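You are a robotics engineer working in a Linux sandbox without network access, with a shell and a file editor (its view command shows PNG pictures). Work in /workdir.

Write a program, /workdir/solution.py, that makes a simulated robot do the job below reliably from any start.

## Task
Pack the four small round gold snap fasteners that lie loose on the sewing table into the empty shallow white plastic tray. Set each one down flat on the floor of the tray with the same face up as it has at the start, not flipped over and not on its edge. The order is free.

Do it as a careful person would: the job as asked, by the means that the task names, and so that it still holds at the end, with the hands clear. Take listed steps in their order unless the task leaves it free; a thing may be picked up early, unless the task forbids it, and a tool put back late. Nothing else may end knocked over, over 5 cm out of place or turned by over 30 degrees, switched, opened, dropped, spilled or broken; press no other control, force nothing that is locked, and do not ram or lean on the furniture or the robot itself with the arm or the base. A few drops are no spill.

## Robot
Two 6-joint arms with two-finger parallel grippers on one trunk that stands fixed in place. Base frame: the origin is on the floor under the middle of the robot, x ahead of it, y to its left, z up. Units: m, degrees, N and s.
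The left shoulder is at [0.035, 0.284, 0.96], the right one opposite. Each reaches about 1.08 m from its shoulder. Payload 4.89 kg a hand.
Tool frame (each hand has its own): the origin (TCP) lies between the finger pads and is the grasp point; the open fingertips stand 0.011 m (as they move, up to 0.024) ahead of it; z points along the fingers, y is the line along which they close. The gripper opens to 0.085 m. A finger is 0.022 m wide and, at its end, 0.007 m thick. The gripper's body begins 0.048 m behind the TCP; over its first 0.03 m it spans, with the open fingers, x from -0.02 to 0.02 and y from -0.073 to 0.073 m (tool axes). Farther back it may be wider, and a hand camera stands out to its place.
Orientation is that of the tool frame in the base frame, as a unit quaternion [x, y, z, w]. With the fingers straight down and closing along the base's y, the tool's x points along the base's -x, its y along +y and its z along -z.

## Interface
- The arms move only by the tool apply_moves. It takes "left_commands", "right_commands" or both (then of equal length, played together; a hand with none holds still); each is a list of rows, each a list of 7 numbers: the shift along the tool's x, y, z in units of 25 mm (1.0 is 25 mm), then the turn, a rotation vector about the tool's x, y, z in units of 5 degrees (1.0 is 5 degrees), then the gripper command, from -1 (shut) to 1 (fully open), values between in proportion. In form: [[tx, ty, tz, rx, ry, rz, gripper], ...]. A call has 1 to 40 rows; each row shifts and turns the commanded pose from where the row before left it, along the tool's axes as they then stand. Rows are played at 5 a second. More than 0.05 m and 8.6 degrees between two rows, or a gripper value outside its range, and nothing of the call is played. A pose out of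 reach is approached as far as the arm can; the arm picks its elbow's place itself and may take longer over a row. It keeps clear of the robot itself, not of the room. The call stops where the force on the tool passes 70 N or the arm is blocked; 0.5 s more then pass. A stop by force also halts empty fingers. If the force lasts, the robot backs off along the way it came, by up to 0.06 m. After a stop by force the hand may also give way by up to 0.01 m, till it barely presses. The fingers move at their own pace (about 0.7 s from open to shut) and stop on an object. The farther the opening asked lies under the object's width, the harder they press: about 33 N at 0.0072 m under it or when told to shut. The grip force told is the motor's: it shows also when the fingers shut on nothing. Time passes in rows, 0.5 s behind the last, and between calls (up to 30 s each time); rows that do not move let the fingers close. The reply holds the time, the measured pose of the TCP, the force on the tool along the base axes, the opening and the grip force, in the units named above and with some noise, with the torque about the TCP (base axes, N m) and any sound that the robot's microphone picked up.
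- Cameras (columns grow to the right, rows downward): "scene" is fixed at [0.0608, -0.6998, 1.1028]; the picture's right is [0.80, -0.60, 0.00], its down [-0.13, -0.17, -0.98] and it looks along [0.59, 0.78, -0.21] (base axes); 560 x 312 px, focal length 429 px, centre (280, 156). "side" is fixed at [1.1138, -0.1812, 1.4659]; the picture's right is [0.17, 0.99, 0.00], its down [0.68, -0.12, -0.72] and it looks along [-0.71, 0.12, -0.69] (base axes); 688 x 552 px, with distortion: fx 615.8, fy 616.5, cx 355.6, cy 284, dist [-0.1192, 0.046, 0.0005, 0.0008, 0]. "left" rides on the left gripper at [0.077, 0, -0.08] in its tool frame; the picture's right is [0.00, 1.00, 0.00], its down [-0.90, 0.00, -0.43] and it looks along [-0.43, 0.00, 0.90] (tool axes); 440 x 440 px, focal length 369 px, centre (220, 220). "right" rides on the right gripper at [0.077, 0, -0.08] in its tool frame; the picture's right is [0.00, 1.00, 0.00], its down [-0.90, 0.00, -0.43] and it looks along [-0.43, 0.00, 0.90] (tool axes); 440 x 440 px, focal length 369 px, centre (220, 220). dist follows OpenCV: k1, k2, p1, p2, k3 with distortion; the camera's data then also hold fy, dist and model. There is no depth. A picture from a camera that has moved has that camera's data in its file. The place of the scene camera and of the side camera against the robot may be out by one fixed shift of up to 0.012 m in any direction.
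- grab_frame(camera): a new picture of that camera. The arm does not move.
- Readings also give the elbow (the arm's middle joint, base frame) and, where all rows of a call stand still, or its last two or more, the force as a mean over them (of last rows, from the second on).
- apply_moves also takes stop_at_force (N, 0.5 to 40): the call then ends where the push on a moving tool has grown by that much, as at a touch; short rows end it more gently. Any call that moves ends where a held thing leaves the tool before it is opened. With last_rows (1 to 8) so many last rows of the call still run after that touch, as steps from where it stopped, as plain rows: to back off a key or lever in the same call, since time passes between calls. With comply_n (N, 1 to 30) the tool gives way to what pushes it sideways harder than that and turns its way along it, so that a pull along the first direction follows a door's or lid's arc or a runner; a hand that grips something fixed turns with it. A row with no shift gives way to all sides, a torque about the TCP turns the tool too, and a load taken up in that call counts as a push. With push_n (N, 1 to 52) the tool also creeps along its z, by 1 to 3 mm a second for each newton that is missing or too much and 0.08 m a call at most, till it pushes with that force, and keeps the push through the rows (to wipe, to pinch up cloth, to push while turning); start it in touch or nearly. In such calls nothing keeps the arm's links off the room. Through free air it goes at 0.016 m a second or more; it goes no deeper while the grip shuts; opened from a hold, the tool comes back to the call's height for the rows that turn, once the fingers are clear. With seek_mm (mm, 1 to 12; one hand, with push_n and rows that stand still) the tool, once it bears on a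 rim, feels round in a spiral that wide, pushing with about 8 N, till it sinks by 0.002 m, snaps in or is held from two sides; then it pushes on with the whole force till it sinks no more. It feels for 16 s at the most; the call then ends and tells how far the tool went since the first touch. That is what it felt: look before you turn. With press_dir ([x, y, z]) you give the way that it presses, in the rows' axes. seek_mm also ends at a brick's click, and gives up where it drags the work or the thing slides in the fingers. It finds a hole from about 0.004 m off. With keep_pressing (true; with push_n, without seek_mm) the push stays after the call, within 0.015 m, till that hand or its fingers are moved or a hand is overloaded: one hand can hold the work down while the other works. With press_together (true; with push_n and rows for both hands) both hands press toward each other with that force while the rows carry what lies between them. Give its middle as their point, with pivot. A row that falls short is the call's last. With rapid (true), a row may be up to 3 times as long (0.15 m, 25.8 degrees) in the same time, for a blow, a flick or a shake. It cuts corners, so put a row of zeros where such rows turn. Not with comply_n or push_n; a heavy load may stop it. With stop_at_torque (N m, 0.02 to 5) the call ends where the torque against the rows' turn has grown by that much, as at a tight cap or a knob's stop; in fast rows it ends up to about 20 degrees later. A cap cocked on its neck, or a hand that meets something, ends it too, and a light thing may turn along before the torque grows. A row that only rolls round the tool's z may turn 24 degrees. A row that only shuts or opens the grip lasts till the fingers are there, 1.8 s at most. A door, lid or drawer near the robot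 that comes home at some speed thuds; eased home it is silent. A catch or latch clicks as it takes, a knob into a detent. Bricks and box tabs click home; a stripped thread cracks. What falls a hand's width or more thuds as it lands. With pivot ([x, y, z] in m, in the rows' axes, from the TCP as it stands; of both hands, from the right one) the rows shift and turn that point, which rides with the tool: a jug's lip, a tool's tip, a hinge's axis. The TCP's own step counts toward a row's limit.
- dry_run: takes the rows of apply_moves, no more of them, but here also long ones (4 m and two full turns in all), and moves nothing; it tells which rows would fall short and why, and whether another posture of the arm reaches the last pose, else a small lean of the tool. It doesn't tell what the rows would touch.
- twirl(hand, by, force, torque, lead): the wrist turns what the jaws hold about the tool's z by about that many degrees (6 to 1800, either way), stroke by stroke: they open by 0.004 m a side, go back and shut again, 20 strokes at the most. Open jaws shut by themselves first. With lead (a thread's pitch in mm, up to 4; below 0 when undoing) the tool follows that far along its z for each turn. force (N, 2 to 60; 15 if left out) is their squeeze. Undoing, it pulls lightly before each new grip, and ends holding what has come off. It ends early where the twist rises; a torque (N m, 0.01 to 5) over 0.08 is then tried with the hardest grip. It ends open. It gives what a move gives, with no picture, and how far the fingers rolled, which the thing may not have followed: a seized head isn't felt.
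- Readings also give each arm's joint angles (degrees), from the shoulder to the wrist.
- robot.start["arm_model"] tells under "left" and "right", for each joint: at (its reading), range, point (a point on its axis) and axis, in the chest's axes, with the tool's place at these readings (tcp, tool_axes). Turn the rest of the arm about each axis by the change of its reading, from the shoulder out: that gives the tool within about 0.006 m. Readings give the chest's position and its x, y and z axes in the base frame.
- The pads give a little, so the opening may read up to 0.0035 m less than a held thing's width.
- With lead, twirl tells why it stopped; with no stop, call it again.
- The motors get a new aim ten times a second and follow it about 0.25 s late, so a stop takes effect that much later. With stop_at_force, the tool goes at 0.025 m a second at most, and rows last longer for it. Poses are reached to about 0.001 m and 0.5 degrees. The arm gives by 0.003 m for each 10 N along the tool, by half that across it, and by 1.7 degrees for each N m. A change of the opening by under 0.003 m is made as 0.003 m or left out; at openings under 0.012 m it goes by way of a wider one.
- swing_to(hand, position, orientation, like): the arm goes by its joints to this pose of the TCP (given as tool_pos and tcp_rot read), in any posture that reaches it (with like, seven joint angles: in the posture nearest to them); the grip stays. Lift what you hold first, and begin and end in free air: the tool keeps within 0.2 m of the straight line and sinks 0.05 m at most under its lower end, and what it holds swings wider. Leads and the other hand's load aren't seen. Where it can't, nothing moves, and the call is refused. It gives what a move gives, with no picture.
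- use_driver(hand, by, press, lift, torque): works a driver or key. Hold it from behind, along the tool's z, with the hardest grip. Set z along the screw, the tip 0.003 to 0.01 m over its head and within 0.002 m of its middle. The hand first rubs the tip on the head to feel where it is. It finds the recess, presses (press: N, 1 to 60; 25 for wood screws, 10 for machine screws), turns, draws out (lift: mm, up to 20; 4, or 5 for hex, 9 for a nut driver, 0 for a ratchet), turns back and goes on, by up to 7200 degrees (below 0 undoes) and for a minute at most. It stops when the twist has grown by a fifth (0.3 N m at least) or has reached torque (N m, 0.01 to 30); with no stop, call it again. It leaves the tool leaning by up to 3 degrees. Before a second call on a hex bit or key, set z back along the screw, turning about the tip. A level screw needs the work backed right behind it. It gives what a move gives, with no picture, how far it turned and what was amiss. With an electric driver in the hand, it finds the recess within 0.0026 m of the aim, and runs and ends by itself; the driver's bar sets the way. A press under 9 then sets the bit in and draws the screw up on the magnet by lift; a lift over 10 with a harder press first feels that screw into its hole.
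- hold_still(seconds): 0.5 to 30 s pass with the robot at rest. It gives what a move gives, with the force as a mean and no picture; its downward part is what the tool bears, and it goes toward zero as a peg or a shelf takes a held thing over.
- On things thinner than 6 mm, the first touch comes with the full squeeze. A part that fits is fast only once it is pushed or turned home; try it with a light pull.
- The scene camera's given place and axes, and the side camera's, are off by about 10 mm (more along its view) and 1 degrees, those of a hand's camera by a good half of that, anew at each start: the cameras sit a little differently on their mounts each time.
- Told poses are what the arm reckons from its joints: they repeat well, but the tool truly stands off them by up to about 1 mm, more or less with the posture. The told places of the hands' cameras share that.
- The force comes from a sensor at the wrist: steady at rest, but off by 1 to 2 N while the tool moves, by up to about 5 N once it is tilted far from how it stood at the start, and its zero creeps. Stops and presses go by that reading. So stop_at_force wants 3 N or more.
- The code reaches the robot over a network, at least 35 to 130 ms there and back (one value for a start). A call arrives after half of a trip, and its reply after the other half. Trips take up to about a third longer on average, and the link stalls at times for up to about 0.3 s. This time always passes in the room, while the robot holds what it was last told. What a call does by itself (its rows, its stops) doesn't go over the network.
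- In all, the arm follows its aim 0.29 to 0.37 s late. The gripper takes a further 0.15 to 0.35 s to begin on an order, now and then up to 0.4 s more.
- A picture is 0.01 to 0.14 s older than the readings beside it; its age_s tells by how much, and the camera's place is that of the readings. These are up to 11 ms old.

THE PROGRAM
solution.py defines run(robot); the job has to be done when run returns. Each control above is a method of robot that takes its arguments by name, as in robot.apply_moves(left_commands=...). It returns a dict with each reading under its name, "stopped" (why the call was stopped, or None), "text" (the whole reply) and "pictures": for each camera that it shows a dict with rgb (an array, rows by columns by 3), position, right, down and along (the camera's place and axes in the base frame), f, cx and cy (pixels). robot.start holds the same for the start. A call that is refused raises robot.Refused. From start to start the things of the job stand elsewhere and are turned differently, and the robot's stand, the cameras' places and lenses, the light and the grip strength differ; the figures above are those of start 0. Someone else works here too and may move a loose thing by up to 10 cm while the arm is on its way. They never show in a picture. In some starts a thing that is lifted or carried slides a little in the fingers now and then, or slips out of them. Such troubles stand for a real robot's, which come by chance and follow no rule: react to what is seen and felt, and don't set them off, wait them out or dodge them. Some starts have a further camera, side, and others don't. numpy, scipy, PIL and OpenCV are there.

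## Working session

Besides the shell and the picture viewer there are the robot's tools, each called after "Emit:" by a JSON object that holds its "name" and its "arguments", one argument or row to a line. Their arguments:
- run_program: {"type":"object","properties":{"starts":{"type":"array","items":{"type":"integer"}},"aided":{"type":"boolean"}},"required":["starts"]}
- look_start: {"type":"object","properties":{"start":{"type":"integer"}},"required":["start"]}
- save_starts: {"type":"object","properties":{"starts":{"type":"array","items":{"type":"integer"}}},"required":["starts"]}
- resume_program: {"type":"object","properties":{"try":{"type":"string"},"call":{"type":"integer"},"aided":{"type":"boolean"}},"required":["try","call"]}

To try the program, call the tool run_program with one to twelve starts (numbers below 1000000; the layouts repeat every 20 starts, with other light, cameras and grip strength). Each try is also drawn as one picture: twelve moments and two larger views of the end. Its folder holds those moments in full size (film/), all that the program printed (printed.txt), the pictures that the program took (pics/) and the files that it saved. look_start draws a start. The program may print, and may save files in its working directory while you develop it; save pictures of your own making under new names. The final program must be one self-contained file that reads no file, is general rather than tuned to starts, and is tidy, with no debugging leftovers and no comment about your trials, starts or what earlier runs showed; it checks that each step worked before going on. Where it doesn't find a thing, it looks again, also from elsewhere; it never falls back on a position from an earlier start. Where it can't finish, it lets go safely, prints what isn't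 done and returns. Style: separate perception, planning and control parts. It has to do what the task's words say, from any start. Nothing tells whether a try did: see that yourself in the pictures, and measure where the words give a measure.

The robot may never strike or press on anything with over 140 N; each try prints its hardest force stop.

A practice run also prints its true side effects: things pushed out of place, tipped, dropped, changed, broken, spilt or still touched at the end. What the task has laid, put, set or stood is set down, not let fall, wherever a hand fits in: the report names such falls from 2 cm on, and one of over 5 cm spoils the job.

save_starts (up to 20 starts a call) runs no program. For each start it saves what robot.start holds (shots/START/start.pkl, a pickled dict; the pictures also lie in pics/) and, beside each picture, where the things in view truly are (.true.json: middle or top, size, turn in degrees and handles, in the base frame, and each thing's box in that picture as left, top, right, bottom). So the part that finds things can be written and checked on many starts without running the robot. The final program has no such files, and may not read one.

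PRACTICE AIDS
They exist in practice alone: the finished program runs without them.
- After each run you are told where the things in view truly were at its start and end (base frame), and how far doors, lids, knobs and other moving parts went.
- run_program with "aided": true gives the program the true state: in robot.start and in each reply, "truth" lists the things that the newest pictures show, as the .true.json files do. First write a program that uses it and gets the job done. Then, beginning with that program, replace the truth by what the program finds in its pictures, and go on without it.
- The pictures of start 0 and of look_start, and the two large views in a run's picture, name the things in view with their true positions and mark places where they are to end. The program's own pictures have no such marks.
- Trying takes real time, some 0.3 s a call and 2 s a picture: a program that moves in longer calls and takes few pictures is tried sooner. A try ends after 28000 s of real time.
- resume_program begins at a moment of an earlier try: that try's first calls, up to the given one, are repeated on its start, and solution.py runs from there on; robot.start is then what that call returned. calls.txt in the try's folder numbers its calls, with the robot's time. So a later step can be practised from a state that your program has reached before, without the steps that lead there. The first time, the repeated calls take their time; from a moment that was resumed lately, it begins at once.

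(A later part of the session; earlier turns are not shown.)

```bash
cd /workdir && cp dev/core.py solution.py && wc -l solution.py && sed -n 1,420p solution.py
```

```text
1271 solution.py
"""Pack four gold snap fasteners into a white tray, each flat and with its first face up.

Perception finds the table, the tray and the snaps in the hand cameras' pictures.
Planning picks the arm, the grasp and the place. Control moves the arms.
The job at the end joins the three and checks every step. Units: m, degrees, N.
"""
from dataclasses import dataclass, replace
from itertools import combinations, product
from typing import Optional

import cv2
import numpy as np
from scipy.ndimage import gaussian_filter1d
from scipy.optimize import least_squares
from scipy.spatial.transform import Rotation

# The things of the job.
SNAP_COUNT = 4
SNAP_RADIUS = 0.0075
SNAP_HEIGHT = 0.005
SNAP_PROFILE = ((0.0075, 0.0), (0.0075, 0.0012), (0.004, 0.0033), (0.004, 0.005))  # radius, height
OUTLINE_HEIGHT = 0.001                   # height of a lying snap's outline
FLAT_MISFIT = 0.12                       # a lone, flat snap in the tray matches its outline better than this
STUD_UP, STUD_DOWN, ON_EDGE = "stud up", "stud down", "on its edge"
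TRAY_HALF = np.array([0.085, 0.055])     # half length and half width at the rim
TRAY_HEIGHT = 0.035
TRAY_FLOOR = 0.004
WALL_SHADOW = 0.026                      # this near to the rim a wall may hide part of a snap
TRAY_WALL = 0.004
SAFE_DEPTH = 0.275                       # farther from the table's front edge stand tall machines ...
MACHINE_HEIGHT = 0.25                    # ... whose levers jut out from this height up
FULL_DEPTH = 0.375                       # as far as a low hand gets by leaning back

# The robot.
SIDES = {"left": 1.0, "right": -1.0}
FULL_GAP = 0.085
TIP = 0.024                              # nearly shut fingertips stand this far ahead of the TCP
CAMERA_OFFSET = 0.06                     # a snap this far behind the fingertips is seen from almost straight above
FINGER_HALF_WIDTH = 0.011
FINGER_END = 0.008                       # a finger's thickness at its end ...
FINGER_ROOT = 0.022                      # ... and as far up as the tray is high
REACH = 0.875                            # from the arm's first axis, fingers pointing down
SURVEY_PLACES = np.array([[0.50, 0.08, 1.10], [0.47, 0.30, 1.10], [0.50, 0.52, 1.10]])  # left hand
SURVEY_SHIFTS = np.array([[0, 0, 0], [0.04, -0.04, 0], [-0.04, 0.06, 0], [0.06, 0.08, -0.04], [0, -0.08, 0.04]])
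PARK_PLACE = SURVEY_PLACES[-1]

# Openings, and heights of the fingertips over the table.
PICK_GAP = 0.030
TIGHT_GAP = 0.021
DRAG_GAP = 0.050
RELEASE_GAP = 0.024
CARRY_HEIGHT = TRAY_HEIGHT + 0.011
CLOSE_HEIGHT = 0.048
TRAY_VIEW_HEIGHT = 0.11
TRAVEL_HEIGHT = 0.13
OVERVIEW_HEIGHT = 0.17
TOUCH_FORCE = 4.0

# How far the hand may lean at the table with its camera rising, and with its camera sinking.
LEAN_UP, LEAN_DOWN = 58.0, -36.0


def turn2(yaw):
    """The 2 x 2 matrix of a turn in the table's plane."""
    c, s = np.cos(np.radians(yaw)), np.sin(np.radians(yaw))
    return np.array([[c, -s], [s, c]])


def heading(yaw):
    """The unit vector of the table's plane at this angle."""
    return turn2(yaw)[:, 0]


def wrap(yaw):
    """The angle between -90 and 90 of the same line."""
    return (yaw + 90) % 180 - 90


def at_height(xy, z):
    """Points of the plane, set at the height z."""
    xy = np.asarray(xy, float)
    return np.concatenate([xy, np.broadcast_to(z, xy.shape[:-1])[..., None]], axis=-1)


def distance(a, b):
    return np.linalg.norm(np.asarray(a) - np.asarray(b), axis=-1)


def box_distance(local, half):
    """How far points lie outside a centred rectangle (below zero: inside)."""
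    over = np.abs(local) - half
    return np.linalg.norm(np.maximum(over, 0), axis=-1) + np.minimum(over.max(axis=-1), 0)


def square_grid(half, step):
    """Offsets (rows x columns x 2) that cover a square round the origin."""
    ticks = np.arange(-round(half / step), round(half / step) + 1) * step
    return np.stack(np.meshgrid(ticks, ticks, indexing="ij"), axis=-1)


def circle(count):
    angles = np.linspace(0, 2 * np.pi, count, endpoint=False)
    return np.column_stack([np.cos(angles), np.sin(angles)])


# ======================================================================================
# Perception: cameras
# ======================================================================================

class View:
    """One picture of a hand camera, with the geometry that ties it to the base frame."""

    def __init__(self, picture, mount, tips, turn, gap, holding):
        self.mount, self.tips, self.holding = mount, tips, holding
        self.told_place = np.array(picture["position"], float)
        self.told_axes = np.array([picture[key] for key in ("right", "down", "along")], float)
        self.focal = float(picture["f"])
        self.centre = np.array([picture["cx"], picture["cy"]], float) - 0.5
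        self.finger_corners = tips + turn.apply([[FINGER_HALF_WIDTH, 0, 0],
                                                 [-FINGER_HALF_WIDTH, -gap / 2, 0],
                                                 [-FINGER_HALF_WIDTH, gap / 2, 0]])
        self.rgb = cv2.GaussianBlur(np.asarray(picture["rgb"], np.float32), (0, 0), 0.7)
        self.size = np.array(self.rgb.shape[1::-1])
        red, self.green, self.blue = cv2.split(np.log(self.rgb + 8))
        self.warm = red - self.blue                 # high on wood; low on white and grey
        yellow = 2 * self.green - red - self.blue
        self.yellow = yellow - np.median(yellow)    # high on gold; near zero on wood, white and grey
        ground = cv2.medianBlur(np.clip(self.yellow * 100 + 100, 95, 120).astype(np.uint8), 101) / 100 - 1
        self.gold = (self.yellow > ground + 0.28) & (red > self.green) & (red < self.green + 0.9)
        self.wood_warm = np.percentile(self.warm, 80)
        self.wood = ((self.warm > self.wood_warm - 0.28) & (np.abs(self.yellow) < 0.17)).astype(np.float32)

    def pose(self, error=None):
        """The camera's place and axes, set right by the error of its mount."""
        error = self.mount.error if error is None else error
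        axes = Rotation.from_rotvec(error[3:]).as_matrix() @ self.told_axes
        return self.told_place + error[:3] @ self.told_axes, axes

    def project(self, points, error=None):
        place, axes = self.pose(error)
        local = (points - place) @ axes.T
        return self.centre + self.focal * local[..., :2] / np.maximum(local[..., 2:], 1e-3)

    def on_plane(self, pixels, z):
        """Where the rays through these pixels meet the level plane at the height z."""
        place, axes = self.pose()
        rays = at_height((np.asarray(pixels, float) - self.centre) / self.focal, 1.0) @ axes
        return place[:2] + rays[..., :2] * (z - place[2]) / np.minimum(rays[..., 2:], -1e-3)

    def frames(self, pixels):
        return np.all((pixels >= 0) & (pixels <= self.size - 1), axis=-1)

    def shows(self, pixels):
        """Whether these pixels lie in the picture and clear of the fingers."""
        margin = 6 if self.mount.known else 22
        top, left, right = self.project(self.finger_corners)
        between = (pixels[..., 0] > left[0] + margin) & (pixels[..., 0] < right[0] - margin)
        return self.frames(pixels) & ((pixels[..., 1] < top[1] - margin) | (between & (not self.holding)))

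    def sample(self, channel, points):
        """A channel's values at a two-dimensional array of points."""
        pixels = self.project(points).astype(np.float32)
        return cv2.remap(channel, pixels, None, cv2.INTER_LINEAR, borderMode=cv2.BORDER_REPLICATE)


class Mount:
    """How far a hand camera sits off its told pose, learnt from a snap seen from several sides."""

    SPREAD = np.array([0.009] * 3 + [np.radians(0.5)] * 3)
    PIXEL_NOISE = 0.6

    def __init__(self):
        self.error = np.zeros(6)
        self.tracks = []

    @property
    def known(self):
        return bool(self.tracks)

    def learn(self, track):
        """Add the sightings of one resting snap; False if they don't agree with each other."""
        error, misfit = self._solve(self.tracks + [track])
        if misfit > 2.5 or np.abs(error / self.SPREAD).max() > 4:
            return False
        self.error = error
        self.tracks.append(track)
        return True

    def refit(self):
        if self.known:
            self.error, _ = self._solve(self.tracks)

    def _solve(self, tracks):
        def residuals(x):
            misses = [(seen.view.project(at_height(xy, seen.z), x[:6]) - seen.pixel) / self.PIXEL_NOISE
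                      for xy, track in zip(x[6:].reshape(-1, 2), tracks) for seen in track]
            return np.concatenate([x[:6] / self.SPREAD] + misses)

        fit = least_squares(residuals, np.concatenate([self.error] + [t[-1].xy for t in tracks]), x_scale=0.005)
        return fit.x[:6], np.abs(fit.fun[6:]).max() * self.PIXEL_NOISE


# ======================================================================================
# Perception: the table
# ======================================================================================

class Table:
    """The table top: its height, its front edge and where it is bare."""

    STEP = 0.004
    GRID = square_grid(0.72, STEP)[105:255] + [0.64, 0.0]

    def __init__(self, views):
        top = min(view.told_place[2] for view in views) - 0.15
        rough = max(np.arange(top - 0.35, top, 0.005), key=lambda z: self._agreement(views, z))
        self.z = float(max(rough + np.linspace(-0.004, 0.004, 5), key=lambda z: self._agreement(views, z)))
        self.felt = False
        bare = np.any([self._wood(view, self.z) for view in views], axis=0).astype(np.uint8)
        bare = cv2.morphologyEx(bare, cv2.MORPH_CLOSE, np.ones((3, 3)))
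        bare = cv2.morphologyEx(bare, cv2.MORPH_OPEN, np.ones((7, 7)))
        self.edge = self._front_edge(bare)
        bare = cv2.morphologyEx(bare, cv2.MORPH_CLOSE, np.ones((7, 7)))
        self.room = cv2.distanceTransform(np.pad(bare, 1), cv2.DIST_L2, 5)[1:-1, 1:-1] * self.STEP

    def depth(self, xy):
        """How far points lie behind the front edge."""
        return xy[..., 0] - np.polyval(self.edge, xy[..., 1])

    def _wood(self, view, z):
        points = at_height(self.GRID, z)
        return (view.sample(view.wood, points) > 0.5) & view.shows(view.project(points))

    def _agreement(self, views, z):
        """How well each camera's pictures of the wood grain cover each other at this level."""
        maps = []
        for view in views:
            light = view.sample(view.green, at_height(self.GRID, z))
            grain = np.clip(light - cv2.GaussianBlur(light, (0, 0), 3), -0.06, 0.06)
            maps.append((view.mount, grain, self._wood(view, z)))
        return sum(np.corrcoef(a[ok_a & ok_b], b[ok_a & ok_b])[0, 1]
                   for (mount_a, a, ok_a), (mount_b, b, ok_b) in combinations(maps, 2)
                   if mount_a is mount_b and (ok_a & ok_b).sum() > 400)

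    def _front_edge(self, bare):
        columns = np.flatnonzero(bare.sum(axis=0) > 25)
        x, y = self.GRID[bare[:, columns].argmax(axis=0), columns].T
        return least_squares(lambda line: np.polyval(line, y) - x, [0.0, np.median(x)],
                             loss="cauchy", f_scale=0.01).x


# ======================================================================================
# Perception: the tray
# ======================================================================================

@dataclass
class Tray:
    xy: np.ndarray
    yaw: float
    seen: float = 0.0           # share of its outline that was in view
    support: float = 0.0        # share of that which lay on an edge
    weakest: float = 0.0        # the same for the side that fitted worst

    def local(self, xy):
        return (np.asarray(xy) - self.xy) @ turn2(self.yaw)

    def world(self, local):
        return self.xy + np.asarray(local) @ turn2(self.yaw).T

    def outside(self, xy):
        return box_distance(self.local(xy), TRAY_HALF)

    def holds(self, xy):
        return bool(self.outside(xy) < 0)

    def shift_to(self, other):
        """How far the tray's ends lie from those of another measurement of it."""
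        return distance(self.xy, other.xy) + TRAY_HALF[0] * np.radians(abs(wrap(other.yaw - self.yaw)))

    @property
    def merit(self):
        return self.seen * self.support ** 2


def tray_outline(view, tray, table_z):
    """Points on the tray's outline as this camera sees it, their outward directions and sides.

    On a side whose outer wall faces the camera the outline is the wall's foot, else its rim.
    """
    camera = tray.local(view.pose()[0][:2])
    points, normals, sides = [], [], []
    for side, (axis, sign) in enumerate(((0, -1), (0, 1), (1, -1), (1, 1))):
        along = np.arange(0.013 - TRAY_HALF[1 - axis], TRAY_HALF[1 - axis] - 0.012, 0.004)
        foot = sign * camera[axis] > TRAY_HALF[axis] + 0.02
        local = np.zeros((len(along), 2))
        local[:, 1 - axis] = along
        local[:, axis] = sign * (TRAY_HALF[axis] - 0.003 * foot)
        points.append(at_height(tray.world(local), table_z + (0.002 if foot else TRAY_HEIGHT - 0.001)))
        normals.append(np.tile(sign * turn2(tray.yaw)[:, axis], (len(along), 1)))
        sides.append(np.full(len(along), side))
    return np.concatenate(points), np.concatenate(normals), np.concatenate(sides)


def fit_tray(view, tray, table_z):
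    """Pull a guess of the tray onto the white-to-wood edges near it."""
    not_white = view.warm - 0.2 * view.blue
    tolerance = 0.004 if view.mount.known else 0.007
    for span in (0.022, 0.014, 0.009, 0.008, 0.008):
        points, normals, sides = tray_outline(view, tray, table_z)
        shifts = np.arange(-span - 0.002, span + 0.0021, 0.001)
        lines = points[:, None] + at_height(normals, 0.0)[:, None] * shifts[None, :, None]
        profile, free = view.sample(not_white, lines), view.shows(view.project(lines))
        rise = (profile[:, 4:] - profile[:, :-4]) * free[:, 4:] * free[:, :-4]
        shown = free[:, len(shifts) // 2 - 4] & free[:, len(shifts) // 2 + 4]
        edge = shown & (rise.max(axis=1) > 0.15)
        if edge.sum() < 8:
            return Tray(tray.xy, tray.yaw)
        miss = shifts[2:-2][rise.argmax(axis=1)]
        arms = points[:, :2] - tray.xy
        design = np.column_stack([normals, arms[:, 0] * normals[:, 1] - arms[:, 1] * normals[:, 0]])
        move = least_squares(lambda x: np.append((design @ x - miss)[edge], x * [0.1, 0.1, 0.01]),
                             np.zeros(3), loss="soft_l1", f_scale=0.001, x_scale=[1, 1, 15]).x
        fits = edge & (np.abs(design @ move - miss) < tolerance)
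        by_side = [fits[shown & (sides == side)].mean() for side in range(4) if shown[sides == side].sum() > 6]
        tray = Tray(tray.xy + move[:2], tray.yaw + np.degrees(move[2]),
                    shown.mean(), fits.sum() / shown.sum(), min(by_side, default=0.0))
    return tray


def find_tray(view, table_z):
    """The best fit of the tray to the white of a picture, or None."""
    step = 0.005
    white = ((view.warm < view.wood_warm - 0.33) & (view.warm > -0.2) & (np.abs(view.yellow + 0.05) < 0.3)
             & (view.blue > np.median(view.blue[view.warm >= view.wood_warm]) + 0.4))
    grid = view.on_plane(view.centre, table_z) + square_grid(0.4, step)
    points = at_height(grid, table_z + 0.7 * TRAY_HEIGHT)
    votes = (2 * view.sample(white.astype(np.float32), points) - 1) * view.shows(view.project(points))
    guesses = []
    for yaw in np.arange(-90.0, 90.0, 10.0):
        outside = Tray(np.zeros(2), yaw).outside(square_grid(0.125, step))
        template = np.where(outside < 0, 1.0, -1.0 * (outside < 0.02))
        score = cv2.filter2D(votes, -1, template, borderType=cv2.BORDER_CONSTANT)
        score += cv2.filter2D(np.minimum(votes, 0), -1, 1.0 * (template < 0), borderType=cv2.BORDER_CONSTANT)
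        best = np.unravel_index(score.argmax(), score.shape)
        guesses.append((score[best] / (outside < 0).sum(), Tray(grid[best], yaw)))
    guesses.sort(key=lambda guess: -guess[0])
    fits = [fit_tray(view, tray, table_z) for share, tray in guesses[:4] if share > 0.15]
    return max((fit for fit in fits if fit.support > 0.55), key=lambda fit: fit.merit, default=None)


# ======================================================================================
# Perception: the snaps
# ======================================================================================

@dataclass(eq=False)
class Sighting:
    """A snap in one picture."""
    view: View
    pixel: np.ndarray
    table: Table
    height: float       # of its outline over the table
    cover: float        # its area, as a share of a lying snap's
    matte: np.ndarray   # the share of each pixel that it covers

    @property
    def z(self):
        return self.table.z + self.height

    @property
    def xy(self):
        return self.view.on_plane(self.pixel, self.z)

    @property
    def whole(self):
        return self.cover > 0.7

    @property
    def on_rim(self):
        return self.height > TRAY_HEIGHT


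def centroid(image):
    moments = cv2.moments(image)
    return np.array([moments["m10"], moments["m01"]]) / max(moments["m00"], 1e-9)


def hull_mask(points, shape):
    return cv2.fillConvexPoly(np.zeros(shape, np.float32), cv2.convexHull(points), 1.0)


def gold_matte(view, outline):
    """The share of each pixel that a gold patch covers, whatever it lies on, with its glints filled up."""
    core = hull_mask(outline, view.gold.shape)
    near = cv2.dilate(core, np.ones((5, 5)))
    ground = np.median(view.rgb[cv2.dilate(near, np.ones((7, 7))) > near], axis=0)
    gold = np.median(view.rgb[core > 0], axis=0)
    tint = view.rgb @ (gold - ground * (gold @ ground) / (ground @ ground))
    matte = near * np.clip(tint / np.maximum(cv2.dilate(tint * core, np.ones((5, 5))), 1.0), 0, 1)
    solid = cv2.findNonZero((matte > 0.5).astype(np.uint8))
    return matte if solid is None else np.maximum(matte, cv2.erode(hull_mask(solid, core.shape), np.ones((3, 3))))


def may_be_snap(view, pixel, table, tray):
    """Whether a gold patch here lies on the wood or by the tray, and isn't the one in the fingers."""
    xy = view.on_plane(pixel, table.z)
    if view.holding and distance(pixel, view.project(view.tips)) < 0.115 * view.focal:
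        return False
    if not -0.02 < table.depth(xy) < FULL_DEPTH or distance(xy, view.told_place[:2]) > 0.55:
        return False
    ring = at_height(xy + 0.016 * circle(24), table.z)[None]
    on_wood = (view.sample(view.warm, ring) > view.wood_warm - 0.45) & (abs(view.sample(view.yellow, ring)) < 0.3)
    on_wood = on_wood[view.shows(view.project(ring)) & (table.depth(ring) > min(0.01, table.depth(xy)))]
    return on_wood.sum() >= max(4, 0.7 * on_wood.size) or (tray is not None and tray.outside(xy) < 0.04)


def resting_level(view, matte, table, tray):
    """The height over the table of what a gold patch lies on: the table, the tray's floor or its rim."""
    if tray is None:
        return 0.0
    pixel, rim = centroid(matte), table.z + TRAY_HEIGHT
    xy = view.on_plane(pixel, rim + OUTLINE_HEIGHT)
```

```bash
cd /workdir && sed -n 420,860p dev/core.py
```

```text
    xy = view.on_plane(pixel, rim + OUTLINE_HEIGHT)
    full = cv2.contourArea(view.project(at_height(xy + SNAP_RADIUS * circle(24), rim)).astype(np.float32))
    if abs(tray.outside(xy) + TRAY_WALL / 2) < TRAY_WALL and 0.9 < matte.sum() / full < 1.3:
        return TRAY_HEIGHT
    return TRAY_FLOOR * tray.holds(view.on_plane(pixel, table.z + TRAY_FLOOR))


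def find_snaps(view, table, tray):
    """The gold patches of a picture that are as large as a snap; two that touch are told apart."""
    step = 0.0005
    disc = (np.linalg.norm(square_grid(SNAP_RADIUS, step), axis=-1) <= SNAP_RADIUS).astype(np.float32)
    found = []
    for outline in cv2.findContours(view.gold.astype(np.uint8), cv2.RETR_EXTERNAL, cv2.CHAIN_APPROX_NONE)[0]:
        middle = outline[:, 0].mean(axis=0)
        if cv2.contourArea(outline) < 8 or not may_be_snap(view, middle, table, tray):
            continue
        matte = gold_matte(view, outline)
        height = resting_level(view, matte, table, tray) + OUTLINE_HEIGHT
        points = at_height(view.on_plane(middle, table.z + height) + square_grid(0.03, step), table.z + height)
        patch = view.sample(matte, points) * view.frames(view.project(points))
        count = max(1, round(patch.sum() / disc.sum() - 0.15))
        for _ in range(count if count <= 2 else 0):
            best = np.unravel_index(cv2.filter2D(patch, -1, disc).argmax(), patch.shape)
            own = distance(points, points[best]) < SNAP_RADIUS * (1.6 if count == 1 else 1.1)
            cover = patch[own].sum() / disc.sum()
            if cover > 0.2:
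                pixel = view.project(np.average(points[own], axis=0, weights=patch[own]))
                region = hull_mask(np.round(view.project(points[own])).astype(np.int32), matte.shape)
                found.append(Sighting(view, pixel, table, height, float(cover), matte * region))
            patch[own] = 0
    return found


@dataclass
class Attitude:
    """How a snap lies."""
    face: str
    xy: np.ndarray
    stud_yaw: float     # for a snap on its edge: the way its stud points
    misfit: float       # share of its outline that this doesn't explain
    relief: float


def snap_silhouette(view, middle, axis, corner, size):
    """The share of each pixel of a square window that a snap in this pose covers."""
    zoom = 4
    across = np.linalg.svd(axis[None])[2][1:]
    rings = [view.project(middle + (height - SNAP_HEIGHT / 2) * axis + radius * circle(20) @ across)
             for radius, height in SNAP_PROFILE]
    points = np.round((np.concatenate(rings) - corner + 0.5) * zoom - 0.5).astype(np.int32)
    image = hull_mask(points, (size * zoom, size * zoom))
    return cv2.GaussianBlur(cv2.resize(image, (size, size), interpolation=cv2.INTER_AREA), (0, 0), 0.8)


def match_outline(seen, axis, lift):
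    """Lay a snap with this axis, its middle lift over the surface, on a sighting: its place and the misfit."""
    view, size = seen.view, 56
    z = seen.z - OUTLINE_HEIGHT + lift
    corner = seen.pixel - (size - 1) / 2
    actual = cv2.getRectSubPix(seen.matte, (size, size), tuple(map(float, seen.pixel)))
    pixel = seen.pixel
    model = snap_silhouette(view, at_height(view.on_plane(pixel, z), z), axis, corner, size)
    pixel = pixel + (size - 1) / 2 - centroid(model)
    model = snap_silhouette(view, at_height(view.on_plane(pixel, z), z), axis, corner, size)
    return view.on_plane(pixel, z), np.abs(model - actual).sum() / actual.sum()


def face_relief(seen):
    """The largest step in brightness along an arc where the stud's edge would be; a snap's back is plain."""
    view, radii = seen.view, np.arange(0.002, 0.0057, 0.0004)
    points = at_height(seen.xy + circle(36)[:, None] * radii[:, None], seen.z - OUTLINE_HEIGHT + SNAP_HEIGHT)
    light = view.sample(view.green, points)
    on_snap = distance(view.on_plane(view.project(points), seen.z), seen.xy) < 0.75 * SNAP_RADIUS
    steps = (light[:, 3:] - light[:, :-3]) * on_snap[:, 3:]
    return float(np.abs(gaussian_filter1d(steps, 1.5, axis=0, mode="wrap")).max())


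def find_attitude(sightings, likely_face=None):
    """The attitude that explains close sightings of one snap best; a doubtful face counts as the likely one."""
    relief = float(np.mean([face_relief(seen) for seen in sightings]))

    def trial(face, axis, lift, stud_yaw=0.0):
        places, misfits = zip(*(match_outline(seen, np.array(axis, float), lift) for seen in sightings))
        return Attitude(face, np.mean(places, axis=0), stud_yaw, float(np.mean(misfits)), relief)

    if relief > {STUD_UP: 0.08, STUD_DOWN: 0.14}.get(likely_face, 0.11):
        lying = trial(STUD_UP, [0, 0, 1], SNAP_HEIGHT / 2)
    else:
        lying = trial(STUD_DOWN, [0, 0, -1], SNAP_HEIGHT / 2)
    standing = [trial(ON_EDGE, [*heading(yaw), 0], SNAP_RADIUS, yaw) for yaw in np.arange(-180, 180, 6.0)]
    return min([lying] + standing, key=lambda attitude: attitude.misfit)


# ======================================================================================
# Perception: what is known of the scene
# ======================================================================================

@dataclass(eq=False)
class Snap:
    """One of the snaps, followed from picture to picture."""
    seen: Sighting
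    located: bool = True            # False while it is held or missing
    first_face: Optional[str] = None
    face: Optional[str] = None      # as last seen, unless it has fallen or been turned since
    fallen: bool = False            # slipped out since it was last set down
    packed: bool = False            # seen from close by to lie right in the tray
    setbacks: int = 0

    @property
    def xy(self):
        return self.seen.xy


class Scene:
    def __init__(self, views):
        self.table = Table(views)
        self.tray = None
        self.snaps = []
        self.note_survey(views)

    @property
    def located(self):
        return [snap for snap in self.snaps if snap.located]

    @property
    def packed(self):
        return [snap for snap in self.located if snap.packed and self.in_tray(snap)]

    def in_tray(self, snap):
        return self.tray.holds(snap.xy) and not snap.seen.on_rim

    def others(self, snap):
        return [other.xy for other in self.located if other is not snap]

    def surface(self, xy):
        return self.table.z + TRAY_FLOOR * self.tray.holds(xy)

    def note_survey(self, views):
        trays = [tray for tray in (find_tray(view, self.table.z) for view in views) if tray]
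        if trays:
            self.note_tray(max(trays, key=lambda tray: tray.merit))
        for view in views:
            self.note(view)

    def note_tray(self, tray):
        """Take a new measurement of the tray. False if it has moved with snaps in it: they are now missing."""
        old, self.tray = self.tray, tray
        carried = [snap for snap in self.located if old and old.holds(snap.xy) and old.shift_to(tray) > 0.012]
        for snap in carried:
            snap.located = snap.packed = False
        return not carried

    def expect(self, snap, view, xy):
        """Have a snap that isn't located be looked for at this place first."""
        snap.seen = replace(snap.seen, view=view, pixel=view.project(at_height(xy, snap.seen.z)))

    def note(self, view, held=None):
        """Update the snaps from a picture: those seen again, those gone and those new."""
        found = find_snaps(view, self.table, self.tray)
        unseen = self.located
        for gap, snap, seen in sorted(((distance(snap.xy, seen.xy), snap, seen)
                                       for snap in unseen for seen in found), key=lambda pair: pair[0]):
            exact = view.mount.known and snap.seen.view.mount.known and self.table.felt
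            if snap in unseen and seen in found and gap < (0.014 if exact else 0.03):
                unseen.remove(snap)
                found.remove(seen)
                if seen.whole or not snap.seen.whole or self.in_plain_view(view, seen.xy):
                    snap.packed = snap.packed and seen.whole and (gap < 0.006 or not exact)
                    snap.seen = seen
        for snap in unseen:
            if self.in_plain_view(view, snap.xy):
                snap.located = snap.packed = False
        for seen in found:
            missing = [snap for snap in self.snaps if not snap.located and snap is not held]
            if missing:
                snap = min(missing, key=lambda snap: (not snap.fallen, distance(snap.xy, seen.xy)))
                snap.seen, snap.located = seen, True
            else:
                self.snaps.append(Snap(seen, fallen=len(self.snaps) >= SNAP_COUNT))

    def in_plain_view(self, view, xy):
        """Whether neither the frame, the fingers nor the tray's walls hide anything round this place."""
        pixels = view.project(at_height(xy + 0.011 * circle(8), self.table.z))
        if self.tray is None or not view.shows(pixels).all():
            return bool(view.shows(pixels).all())
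        levels = self.table.z + np.linspace(TRAY_FLOOR, TRAY_HEIGHT, 3)
        inside = np.array([self.tray.outside(view.on_plane(pixels, z)) < 0 for z in levels])
        return bool(np.all(inside == self.tray.holds(xy)))


# ======================================================================================
# Planning
# ======================================================================================

@dataclass
class Spot:
    """Where the fingertips come down, with the hand's turn (0: closing along the base's y), lean and opening."""
    xy: np.ndarray
    yaw: float
    lean: float = 0.0
    gap: float = PICK_GAP
    room: float = np.inf


YAWS = np.arange(-90.0, 90.1, 7.5)
SHIFTS = (0.0, -0.003, 0.003, -0.006, 0.006, -0.008, 0.008)     # of the snap across the fingers' width
LEAST_ROOM = 0.0025


def room_for_fingers(xy, yaw, gap, tray, others, least_gap=0.0):
    """For each place, the fingers' least clearance from the tray's walls and other snaps between two openings."""
    xy = np.atleast_2d(xy)
    near, far = least_gap / 2, gap / 2 + FINGER_END
    outline = np.array(list(product([-FINGER_HALF_WIDTH, FINGER_HALF_WIDTH],
                                    np.linspace(near, gap / 2 + FINGER_ROOT, 5))))
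    rooms = []
    for axes in (turn2(yaw), turn2(yaw + 180)):
        outside = tray.outside(xy[..., None, :] + outline @ axes.T)
        rooms.append(np.maximum(-outside.max(axis=-1) - TRAY_WALL, outside.min(axis=-1)))
        rooms += [box_distance((other - xy) @ axes - [0, (far + near) / 2], [FINGER_HALF_WIDTH, (far - near) / 2])
                  - SNAP_RADIUS for other in others]
    return np.min(rooms, axis=0)


def plan_grasp(xy, yaws, tray, others, failed_yaws=()):
    """Of the grasps at these turns, the one with room for the fingers that is best centred and least turned."""
    options = []
    for yaw, shift, gap in product(yaws, SHIFTS, (PICK_GAP, TIGHT_GAP)):
        place = xy + shift * heading(yaw)
        room = room_for_fingers(place, yaw, gap, tray, others)[0]
        tried = sum(abs(yaw - failed) < 25 for failed in failed_yaws)
        merit = (min(room, 0.012) + 3 * min(room, LEAST_ROOM) - 0.7 * abs(shift) - 0.2 * (PICK_GAP - gap)
                 - 0.002 * abs(yaw) / 90 - 0.004 * tried)
        options.append((merit, Spot(place, yaw, gap=gap, room=room)))
    return max(options, key=lambda option: option[0])[1]


def plan_drag(xy, tray, others):
    """For a hemmed-in snap: where the open hand rests one fingertip on it, and the shift that draws it clear."""
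    pulls = 0.035 * circle(24)
    paths = np.linspace(0, 1, 5)[:, None, None] * pulls
    gain = np.max([room_for_fingers(xy + pulls, yaw, PICK_GAP, tray, others) for yaw in YAWS], axis=0)
    gain = np.where((tray.outside(xy + pulls) < 0) == tray.holds(xy), np.minimum(gain, 0.012), -np.inf)
    for other in others:
        gain += np.minimum(distance(xy + paths[1:], other).min(axis=0) - 2 * SNAP_RADIUS, 0)
    options = []
    for yaw, shift, side, inset in product(wrap(tray.yaw + YAWS[1::2] - YAWS[1]), SHIFTS, (-1, 1), (0.0035, 0.001)):
        start = xy + turn2(yaw) @ [shift, side * (DRAG_GAP / 2 + inset)]
        room = room_for_fingers(start + paths, yaw, DRAG_GAP, tray, others, DRAG_GAP).min(axis=0)
        merit = gain + 4 * np.minimum(room, 0.003) - 0.5 * abs(shift) + inset - 0.002 * abs(yaw) / 90
        best = merit.argmax()
        options.append((merit[best], Spot(start, yaw, gap=DRAG_GAP, room=room[best]), pulls[best]))
    return max(options, key=lambda option: option[0])[1:]


def plan_place(tray, others, base):
    """A free spot on the tray's floor within an arm's reach, in two rows of two where that fits."""
    local = square_grid(0.054, 0.003).reshape(-1, 2)
    local = local[np.abs(local[:, 1]) < 0.028]
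    places = tray.world(local)
    off_pattern = distance(np.abs(local), [0.027, 0.018])
    reach = distance(places, base)
    best, best_merit = None, -np.inf
    for yaw in YAWS:
        room = room_for_fingers(places, yaw, RELEASE_GAP, tray, others)
        merit = np.minimum(room, 0.013) - 0.1 * off_pattern - 0.001 * abs(yaw) / 90 + 0.002 * reach
        merit[(reach > REACH) | (room < 0.007)] = -np.inf
        index = merit.argmax()
        if merit[index] > best_merit:
            best, best_merit = Spot(places[index], yaw, room=room[index]), merit[index]
    return best


def free_places(scene, others, from_tray):
    """Places of bare table, well inside its free front part and away from the tray and other snaps."""
    table = scene.table
    places = table.GRID[(table.room > 0.06) & (table.depth(table.GRID) < SAFE_DEPTH - 0.07)]
    places = places[scene.tray.outside(places) > from_tray]
    for other in others:
        places = places[distance(places, other) > 0.06]
    return places


def plan_relay(scene, others, bases):
    """A free spot where one arm can leave a snap for the other."""
    places = free_places(scene, others, 0.04)
    reach = np.max([distance(places, base) for base in bases], axis=0)
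    return Spot(places[reach.argmin()], 0.0) if reach.size and reach.min() < REACH else None


def plan_turning_place(xy, scene, others, base):
    """The place nearest to xy where an arm has room to lean its hand to the left and right."""
    places = free_places(scene, others, 0.17)
    places = places[(distance(places, base) < REACH - 0.12) & (np.abs(places[:, 1] - base[1]) < 0.36)]
    return places[distance(places, xy).argmin()] if len(places) else None


def roomy_yaw(xy, base, lean):
    """The quarter turn at which this lean takes the wrist sideways toward the arm's own plane."""
    toward_plane = 0.7 * base[1] - xy[1]
    return 90.0 if toward_plane * lean > 0 else -90.0


def lean_back(xy, table):
    """The lean that keeps the wrist short of the machines while the fingertips are low at xy."""
    return -np.degrees(np.arctan2(max(0.0, table.depth(xy) - SAFE_DEPTH), MACHINE_HEIGHT))


def plan_viewpoint(xy, height, table, base):
    """The place nearest to xy that is within the arm's reach and, if it is high, short of the machines."""
    deepest = FULL_DEPTH if height < TRAY_VIEW_HEIGHT else SAFE_DEPTH
    xy = xy - [max(0.0, table.depth(xy) - deepest), 0.0]
    reach = REACH - 0.15 * max(0.0, height - CLOSE_HEIGHT)
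    return at_height(base + (xy - base) * min(1.0, reach / distance(xy, base)), table.z + height)


def plan_search(scene):
    """Places to look at and the hand's turns there: behind each wall of the tray, then along the table."""
    views = []
    for local in np.array([[1, 0], [-1, 0], [0, 1], [0, -1]]):
        outward = turn2(scene.tray.yaw) @ local
        views.append((scene.tray.world(local * (TRAY_HALF + 0.01)),
                      min(YAWS, key=lambda yaw: heading(yaw) @ outward)))
    for depth, yaw in ((0.06, 30.0), (0.24, -30.0)):
        for y in np.sign(yaw) * np.linspace(-0.55, 0.55, 7):
            views.append((np.array([np.polyval(scene.table.edge, y) + depth, y]), yaw))
    return views


# ======================================================================================
# Control
# ======================================================================================

def hand_turn(yaw, lean=0.0, tilt=0.0):
    """Fingers down, leant about their closing line, turned about the vertical, tilted about the base's y."""
    return (Rotation.from_euler("y", tilt, degrees=True) * Rotation.from_euler("ZY", [yaw, lean], degrees=True)
            * Rotation.from_quat([0, 1, 0, 0]))


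class Arm:
    """One arm with its gripper and camera. Places are those of the middle of the fingertips."""

    def __init__(self, robot, side):
        self.robot, self.side = robot, side
        self.reading = robot.start
        self.mount = Mount()
        self.mirror = np.array([1.0, SIDES[side], 1.0])
        first_axis = robot.start["arm_model"][side]["point"][0]
        self.base = (np.array(robot.start["chest position"]) + first_axis)[:2]
        self.aim, self.aim_turn, self.aim_gap = self.tips, self.turn, self.gap

    @property
    def turn(self):
        return Rotation.from_quat(self.reading[self.side + "_tcp_rot"])

    @property
    def tips(self):
        return np.array(self.reading[self.side + "_tool_pos"]) + self.turn.apply([0, 0, TIP])

    @property
    def overhang(self):
        """How far the lowest corner of the fingertips lies under their middle."""
        return FINGER_HALF_WIDTH * abs(self.aim_turn.apply([1, 0, 0])[2])

    @property
    def gap(self):
        return float(self.reading[self.side + "_finger_gap"])

    @property
    def holding(self):
        return self.aim_gap == 0 and self.gap > 0.0025

    def view(self, reply):
        return View(reply["pictures"][self.side], self.mount, self.tips, self.turn, self.gap, self.holding)

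    def look(self):
        return self.view(self.robot.grab_frame(camera=self.side))

    def move(self, place, turn=None, gap=None, step=0.045):
        """Go along a straight line, starting and ending gently. True if the hand got there."""
        turn = self.aim_turn if turn is None else turn
        angle = np.degrees((self.aim_turn.inv() * turn).magnitude())
        if gap in (None, self.aim_gap) and distance(place, self.aim) < 0.0004 and angle < 0.5:
            return True
        self.aim_gap = self.aim_gap if gap is None else gap
        count = int(np.ceil(np.pi / 2 * max(distance(place, self.aim) / step, angle / 8, 0.1)))
        shares = (1 - np.cos(np.linspace(0, np.pi, count + 1)[1:])) / 2
        return self._follow(np.array(place, float), turn, np.append(shares, 1.0))

    def rise(self, z, step=0.03):
        """Go straight up to z, unless the hand is that high already."""
        return self.aim[2] >= z - 0.003 or self.move(at_height(self.aim[:2], z), step=step)

    def touch_down(self, z, doubt):
        """Go straight down to a surface expected within doubt of z, briskly and then slowly.

        Returns the height of the fingertips' lowest corner at the touch, or None without one.
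        """
        for goal, step in ((z + doubt, 0.005), (z - doubt, 0.0015)):
            count = int(np.ceil((self.aim[2] - self.overhang - goal) / step))
            if count > 0:
                self._follow(at_height(self.aim[:2], goal + self.overhang), self.aim_turn,
                             np.linspace(0, 1, count + 1)[1:], stop_at_force=TOUCH_FORCE)
                if self.reading["stopped"]:
                    return self.tips[2] - self.overhang
        return None

    def slide(self, shift):
        """Draw the fingertips slowly along what they touch, bearing lightly on it."""
        self._follow(self.aim - [0, 0, 0.0003], self.aim_turn, np.ones(2))
        self.move(self.aim + at_height(shift, 0.0), step=0.004)

    def grip(self, gap):
        """Set the opening and wait for the fingers."""
        self.aim_gap = gap
        self._follow(self.aim, self.aim_turn, np.ones(6))

    def _follow(self, place, turn, shares, **options):
        """Play the poses that lie at these shares of the way from the present aim to the new one."""
        swing = (self.aim_turn.inv() * turn).as_rotvec()
        shares = np.append(0.0, shares)
        turns = self.aim_turn * Rotation.from_rotvec(shares[:, None] * swing)
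        tcps = self.aim + shares[:, None] * (place - self.aim) - turns.apply([0, 0, TIP])
        rows = np.column_stack([turns[:-1].inv().apply(np.diff(tcps, axis=0)) / 0.025,
                                np.degrees(np.diff(shares)[:, None] * swing) / 5,
                                np.full(len(shares) - 1, np.clip(2 * self.aim_gap / FULL_GAP - 1, -1, 1))])
        for first in range(0, len(rows), 40):
            commands = {self.side + "_commands": rows[first:first + 40].tolist()}
            self.reading = self.robot.apply_moves(**commands, **options)
            if self.reading["stopped"]:
                break
        arrived = not self.reading["stopped"] and distance(self.tips, place) < 0.004
        self.aim = place if arrived else self.tips
        self.aim_turn = turn if np.degrees((self.turn.inv() * turn).magnitude()) < 1.5 else self.turn
        return arrived


# ======================================================================================
# The job
# ======================================================================================
```

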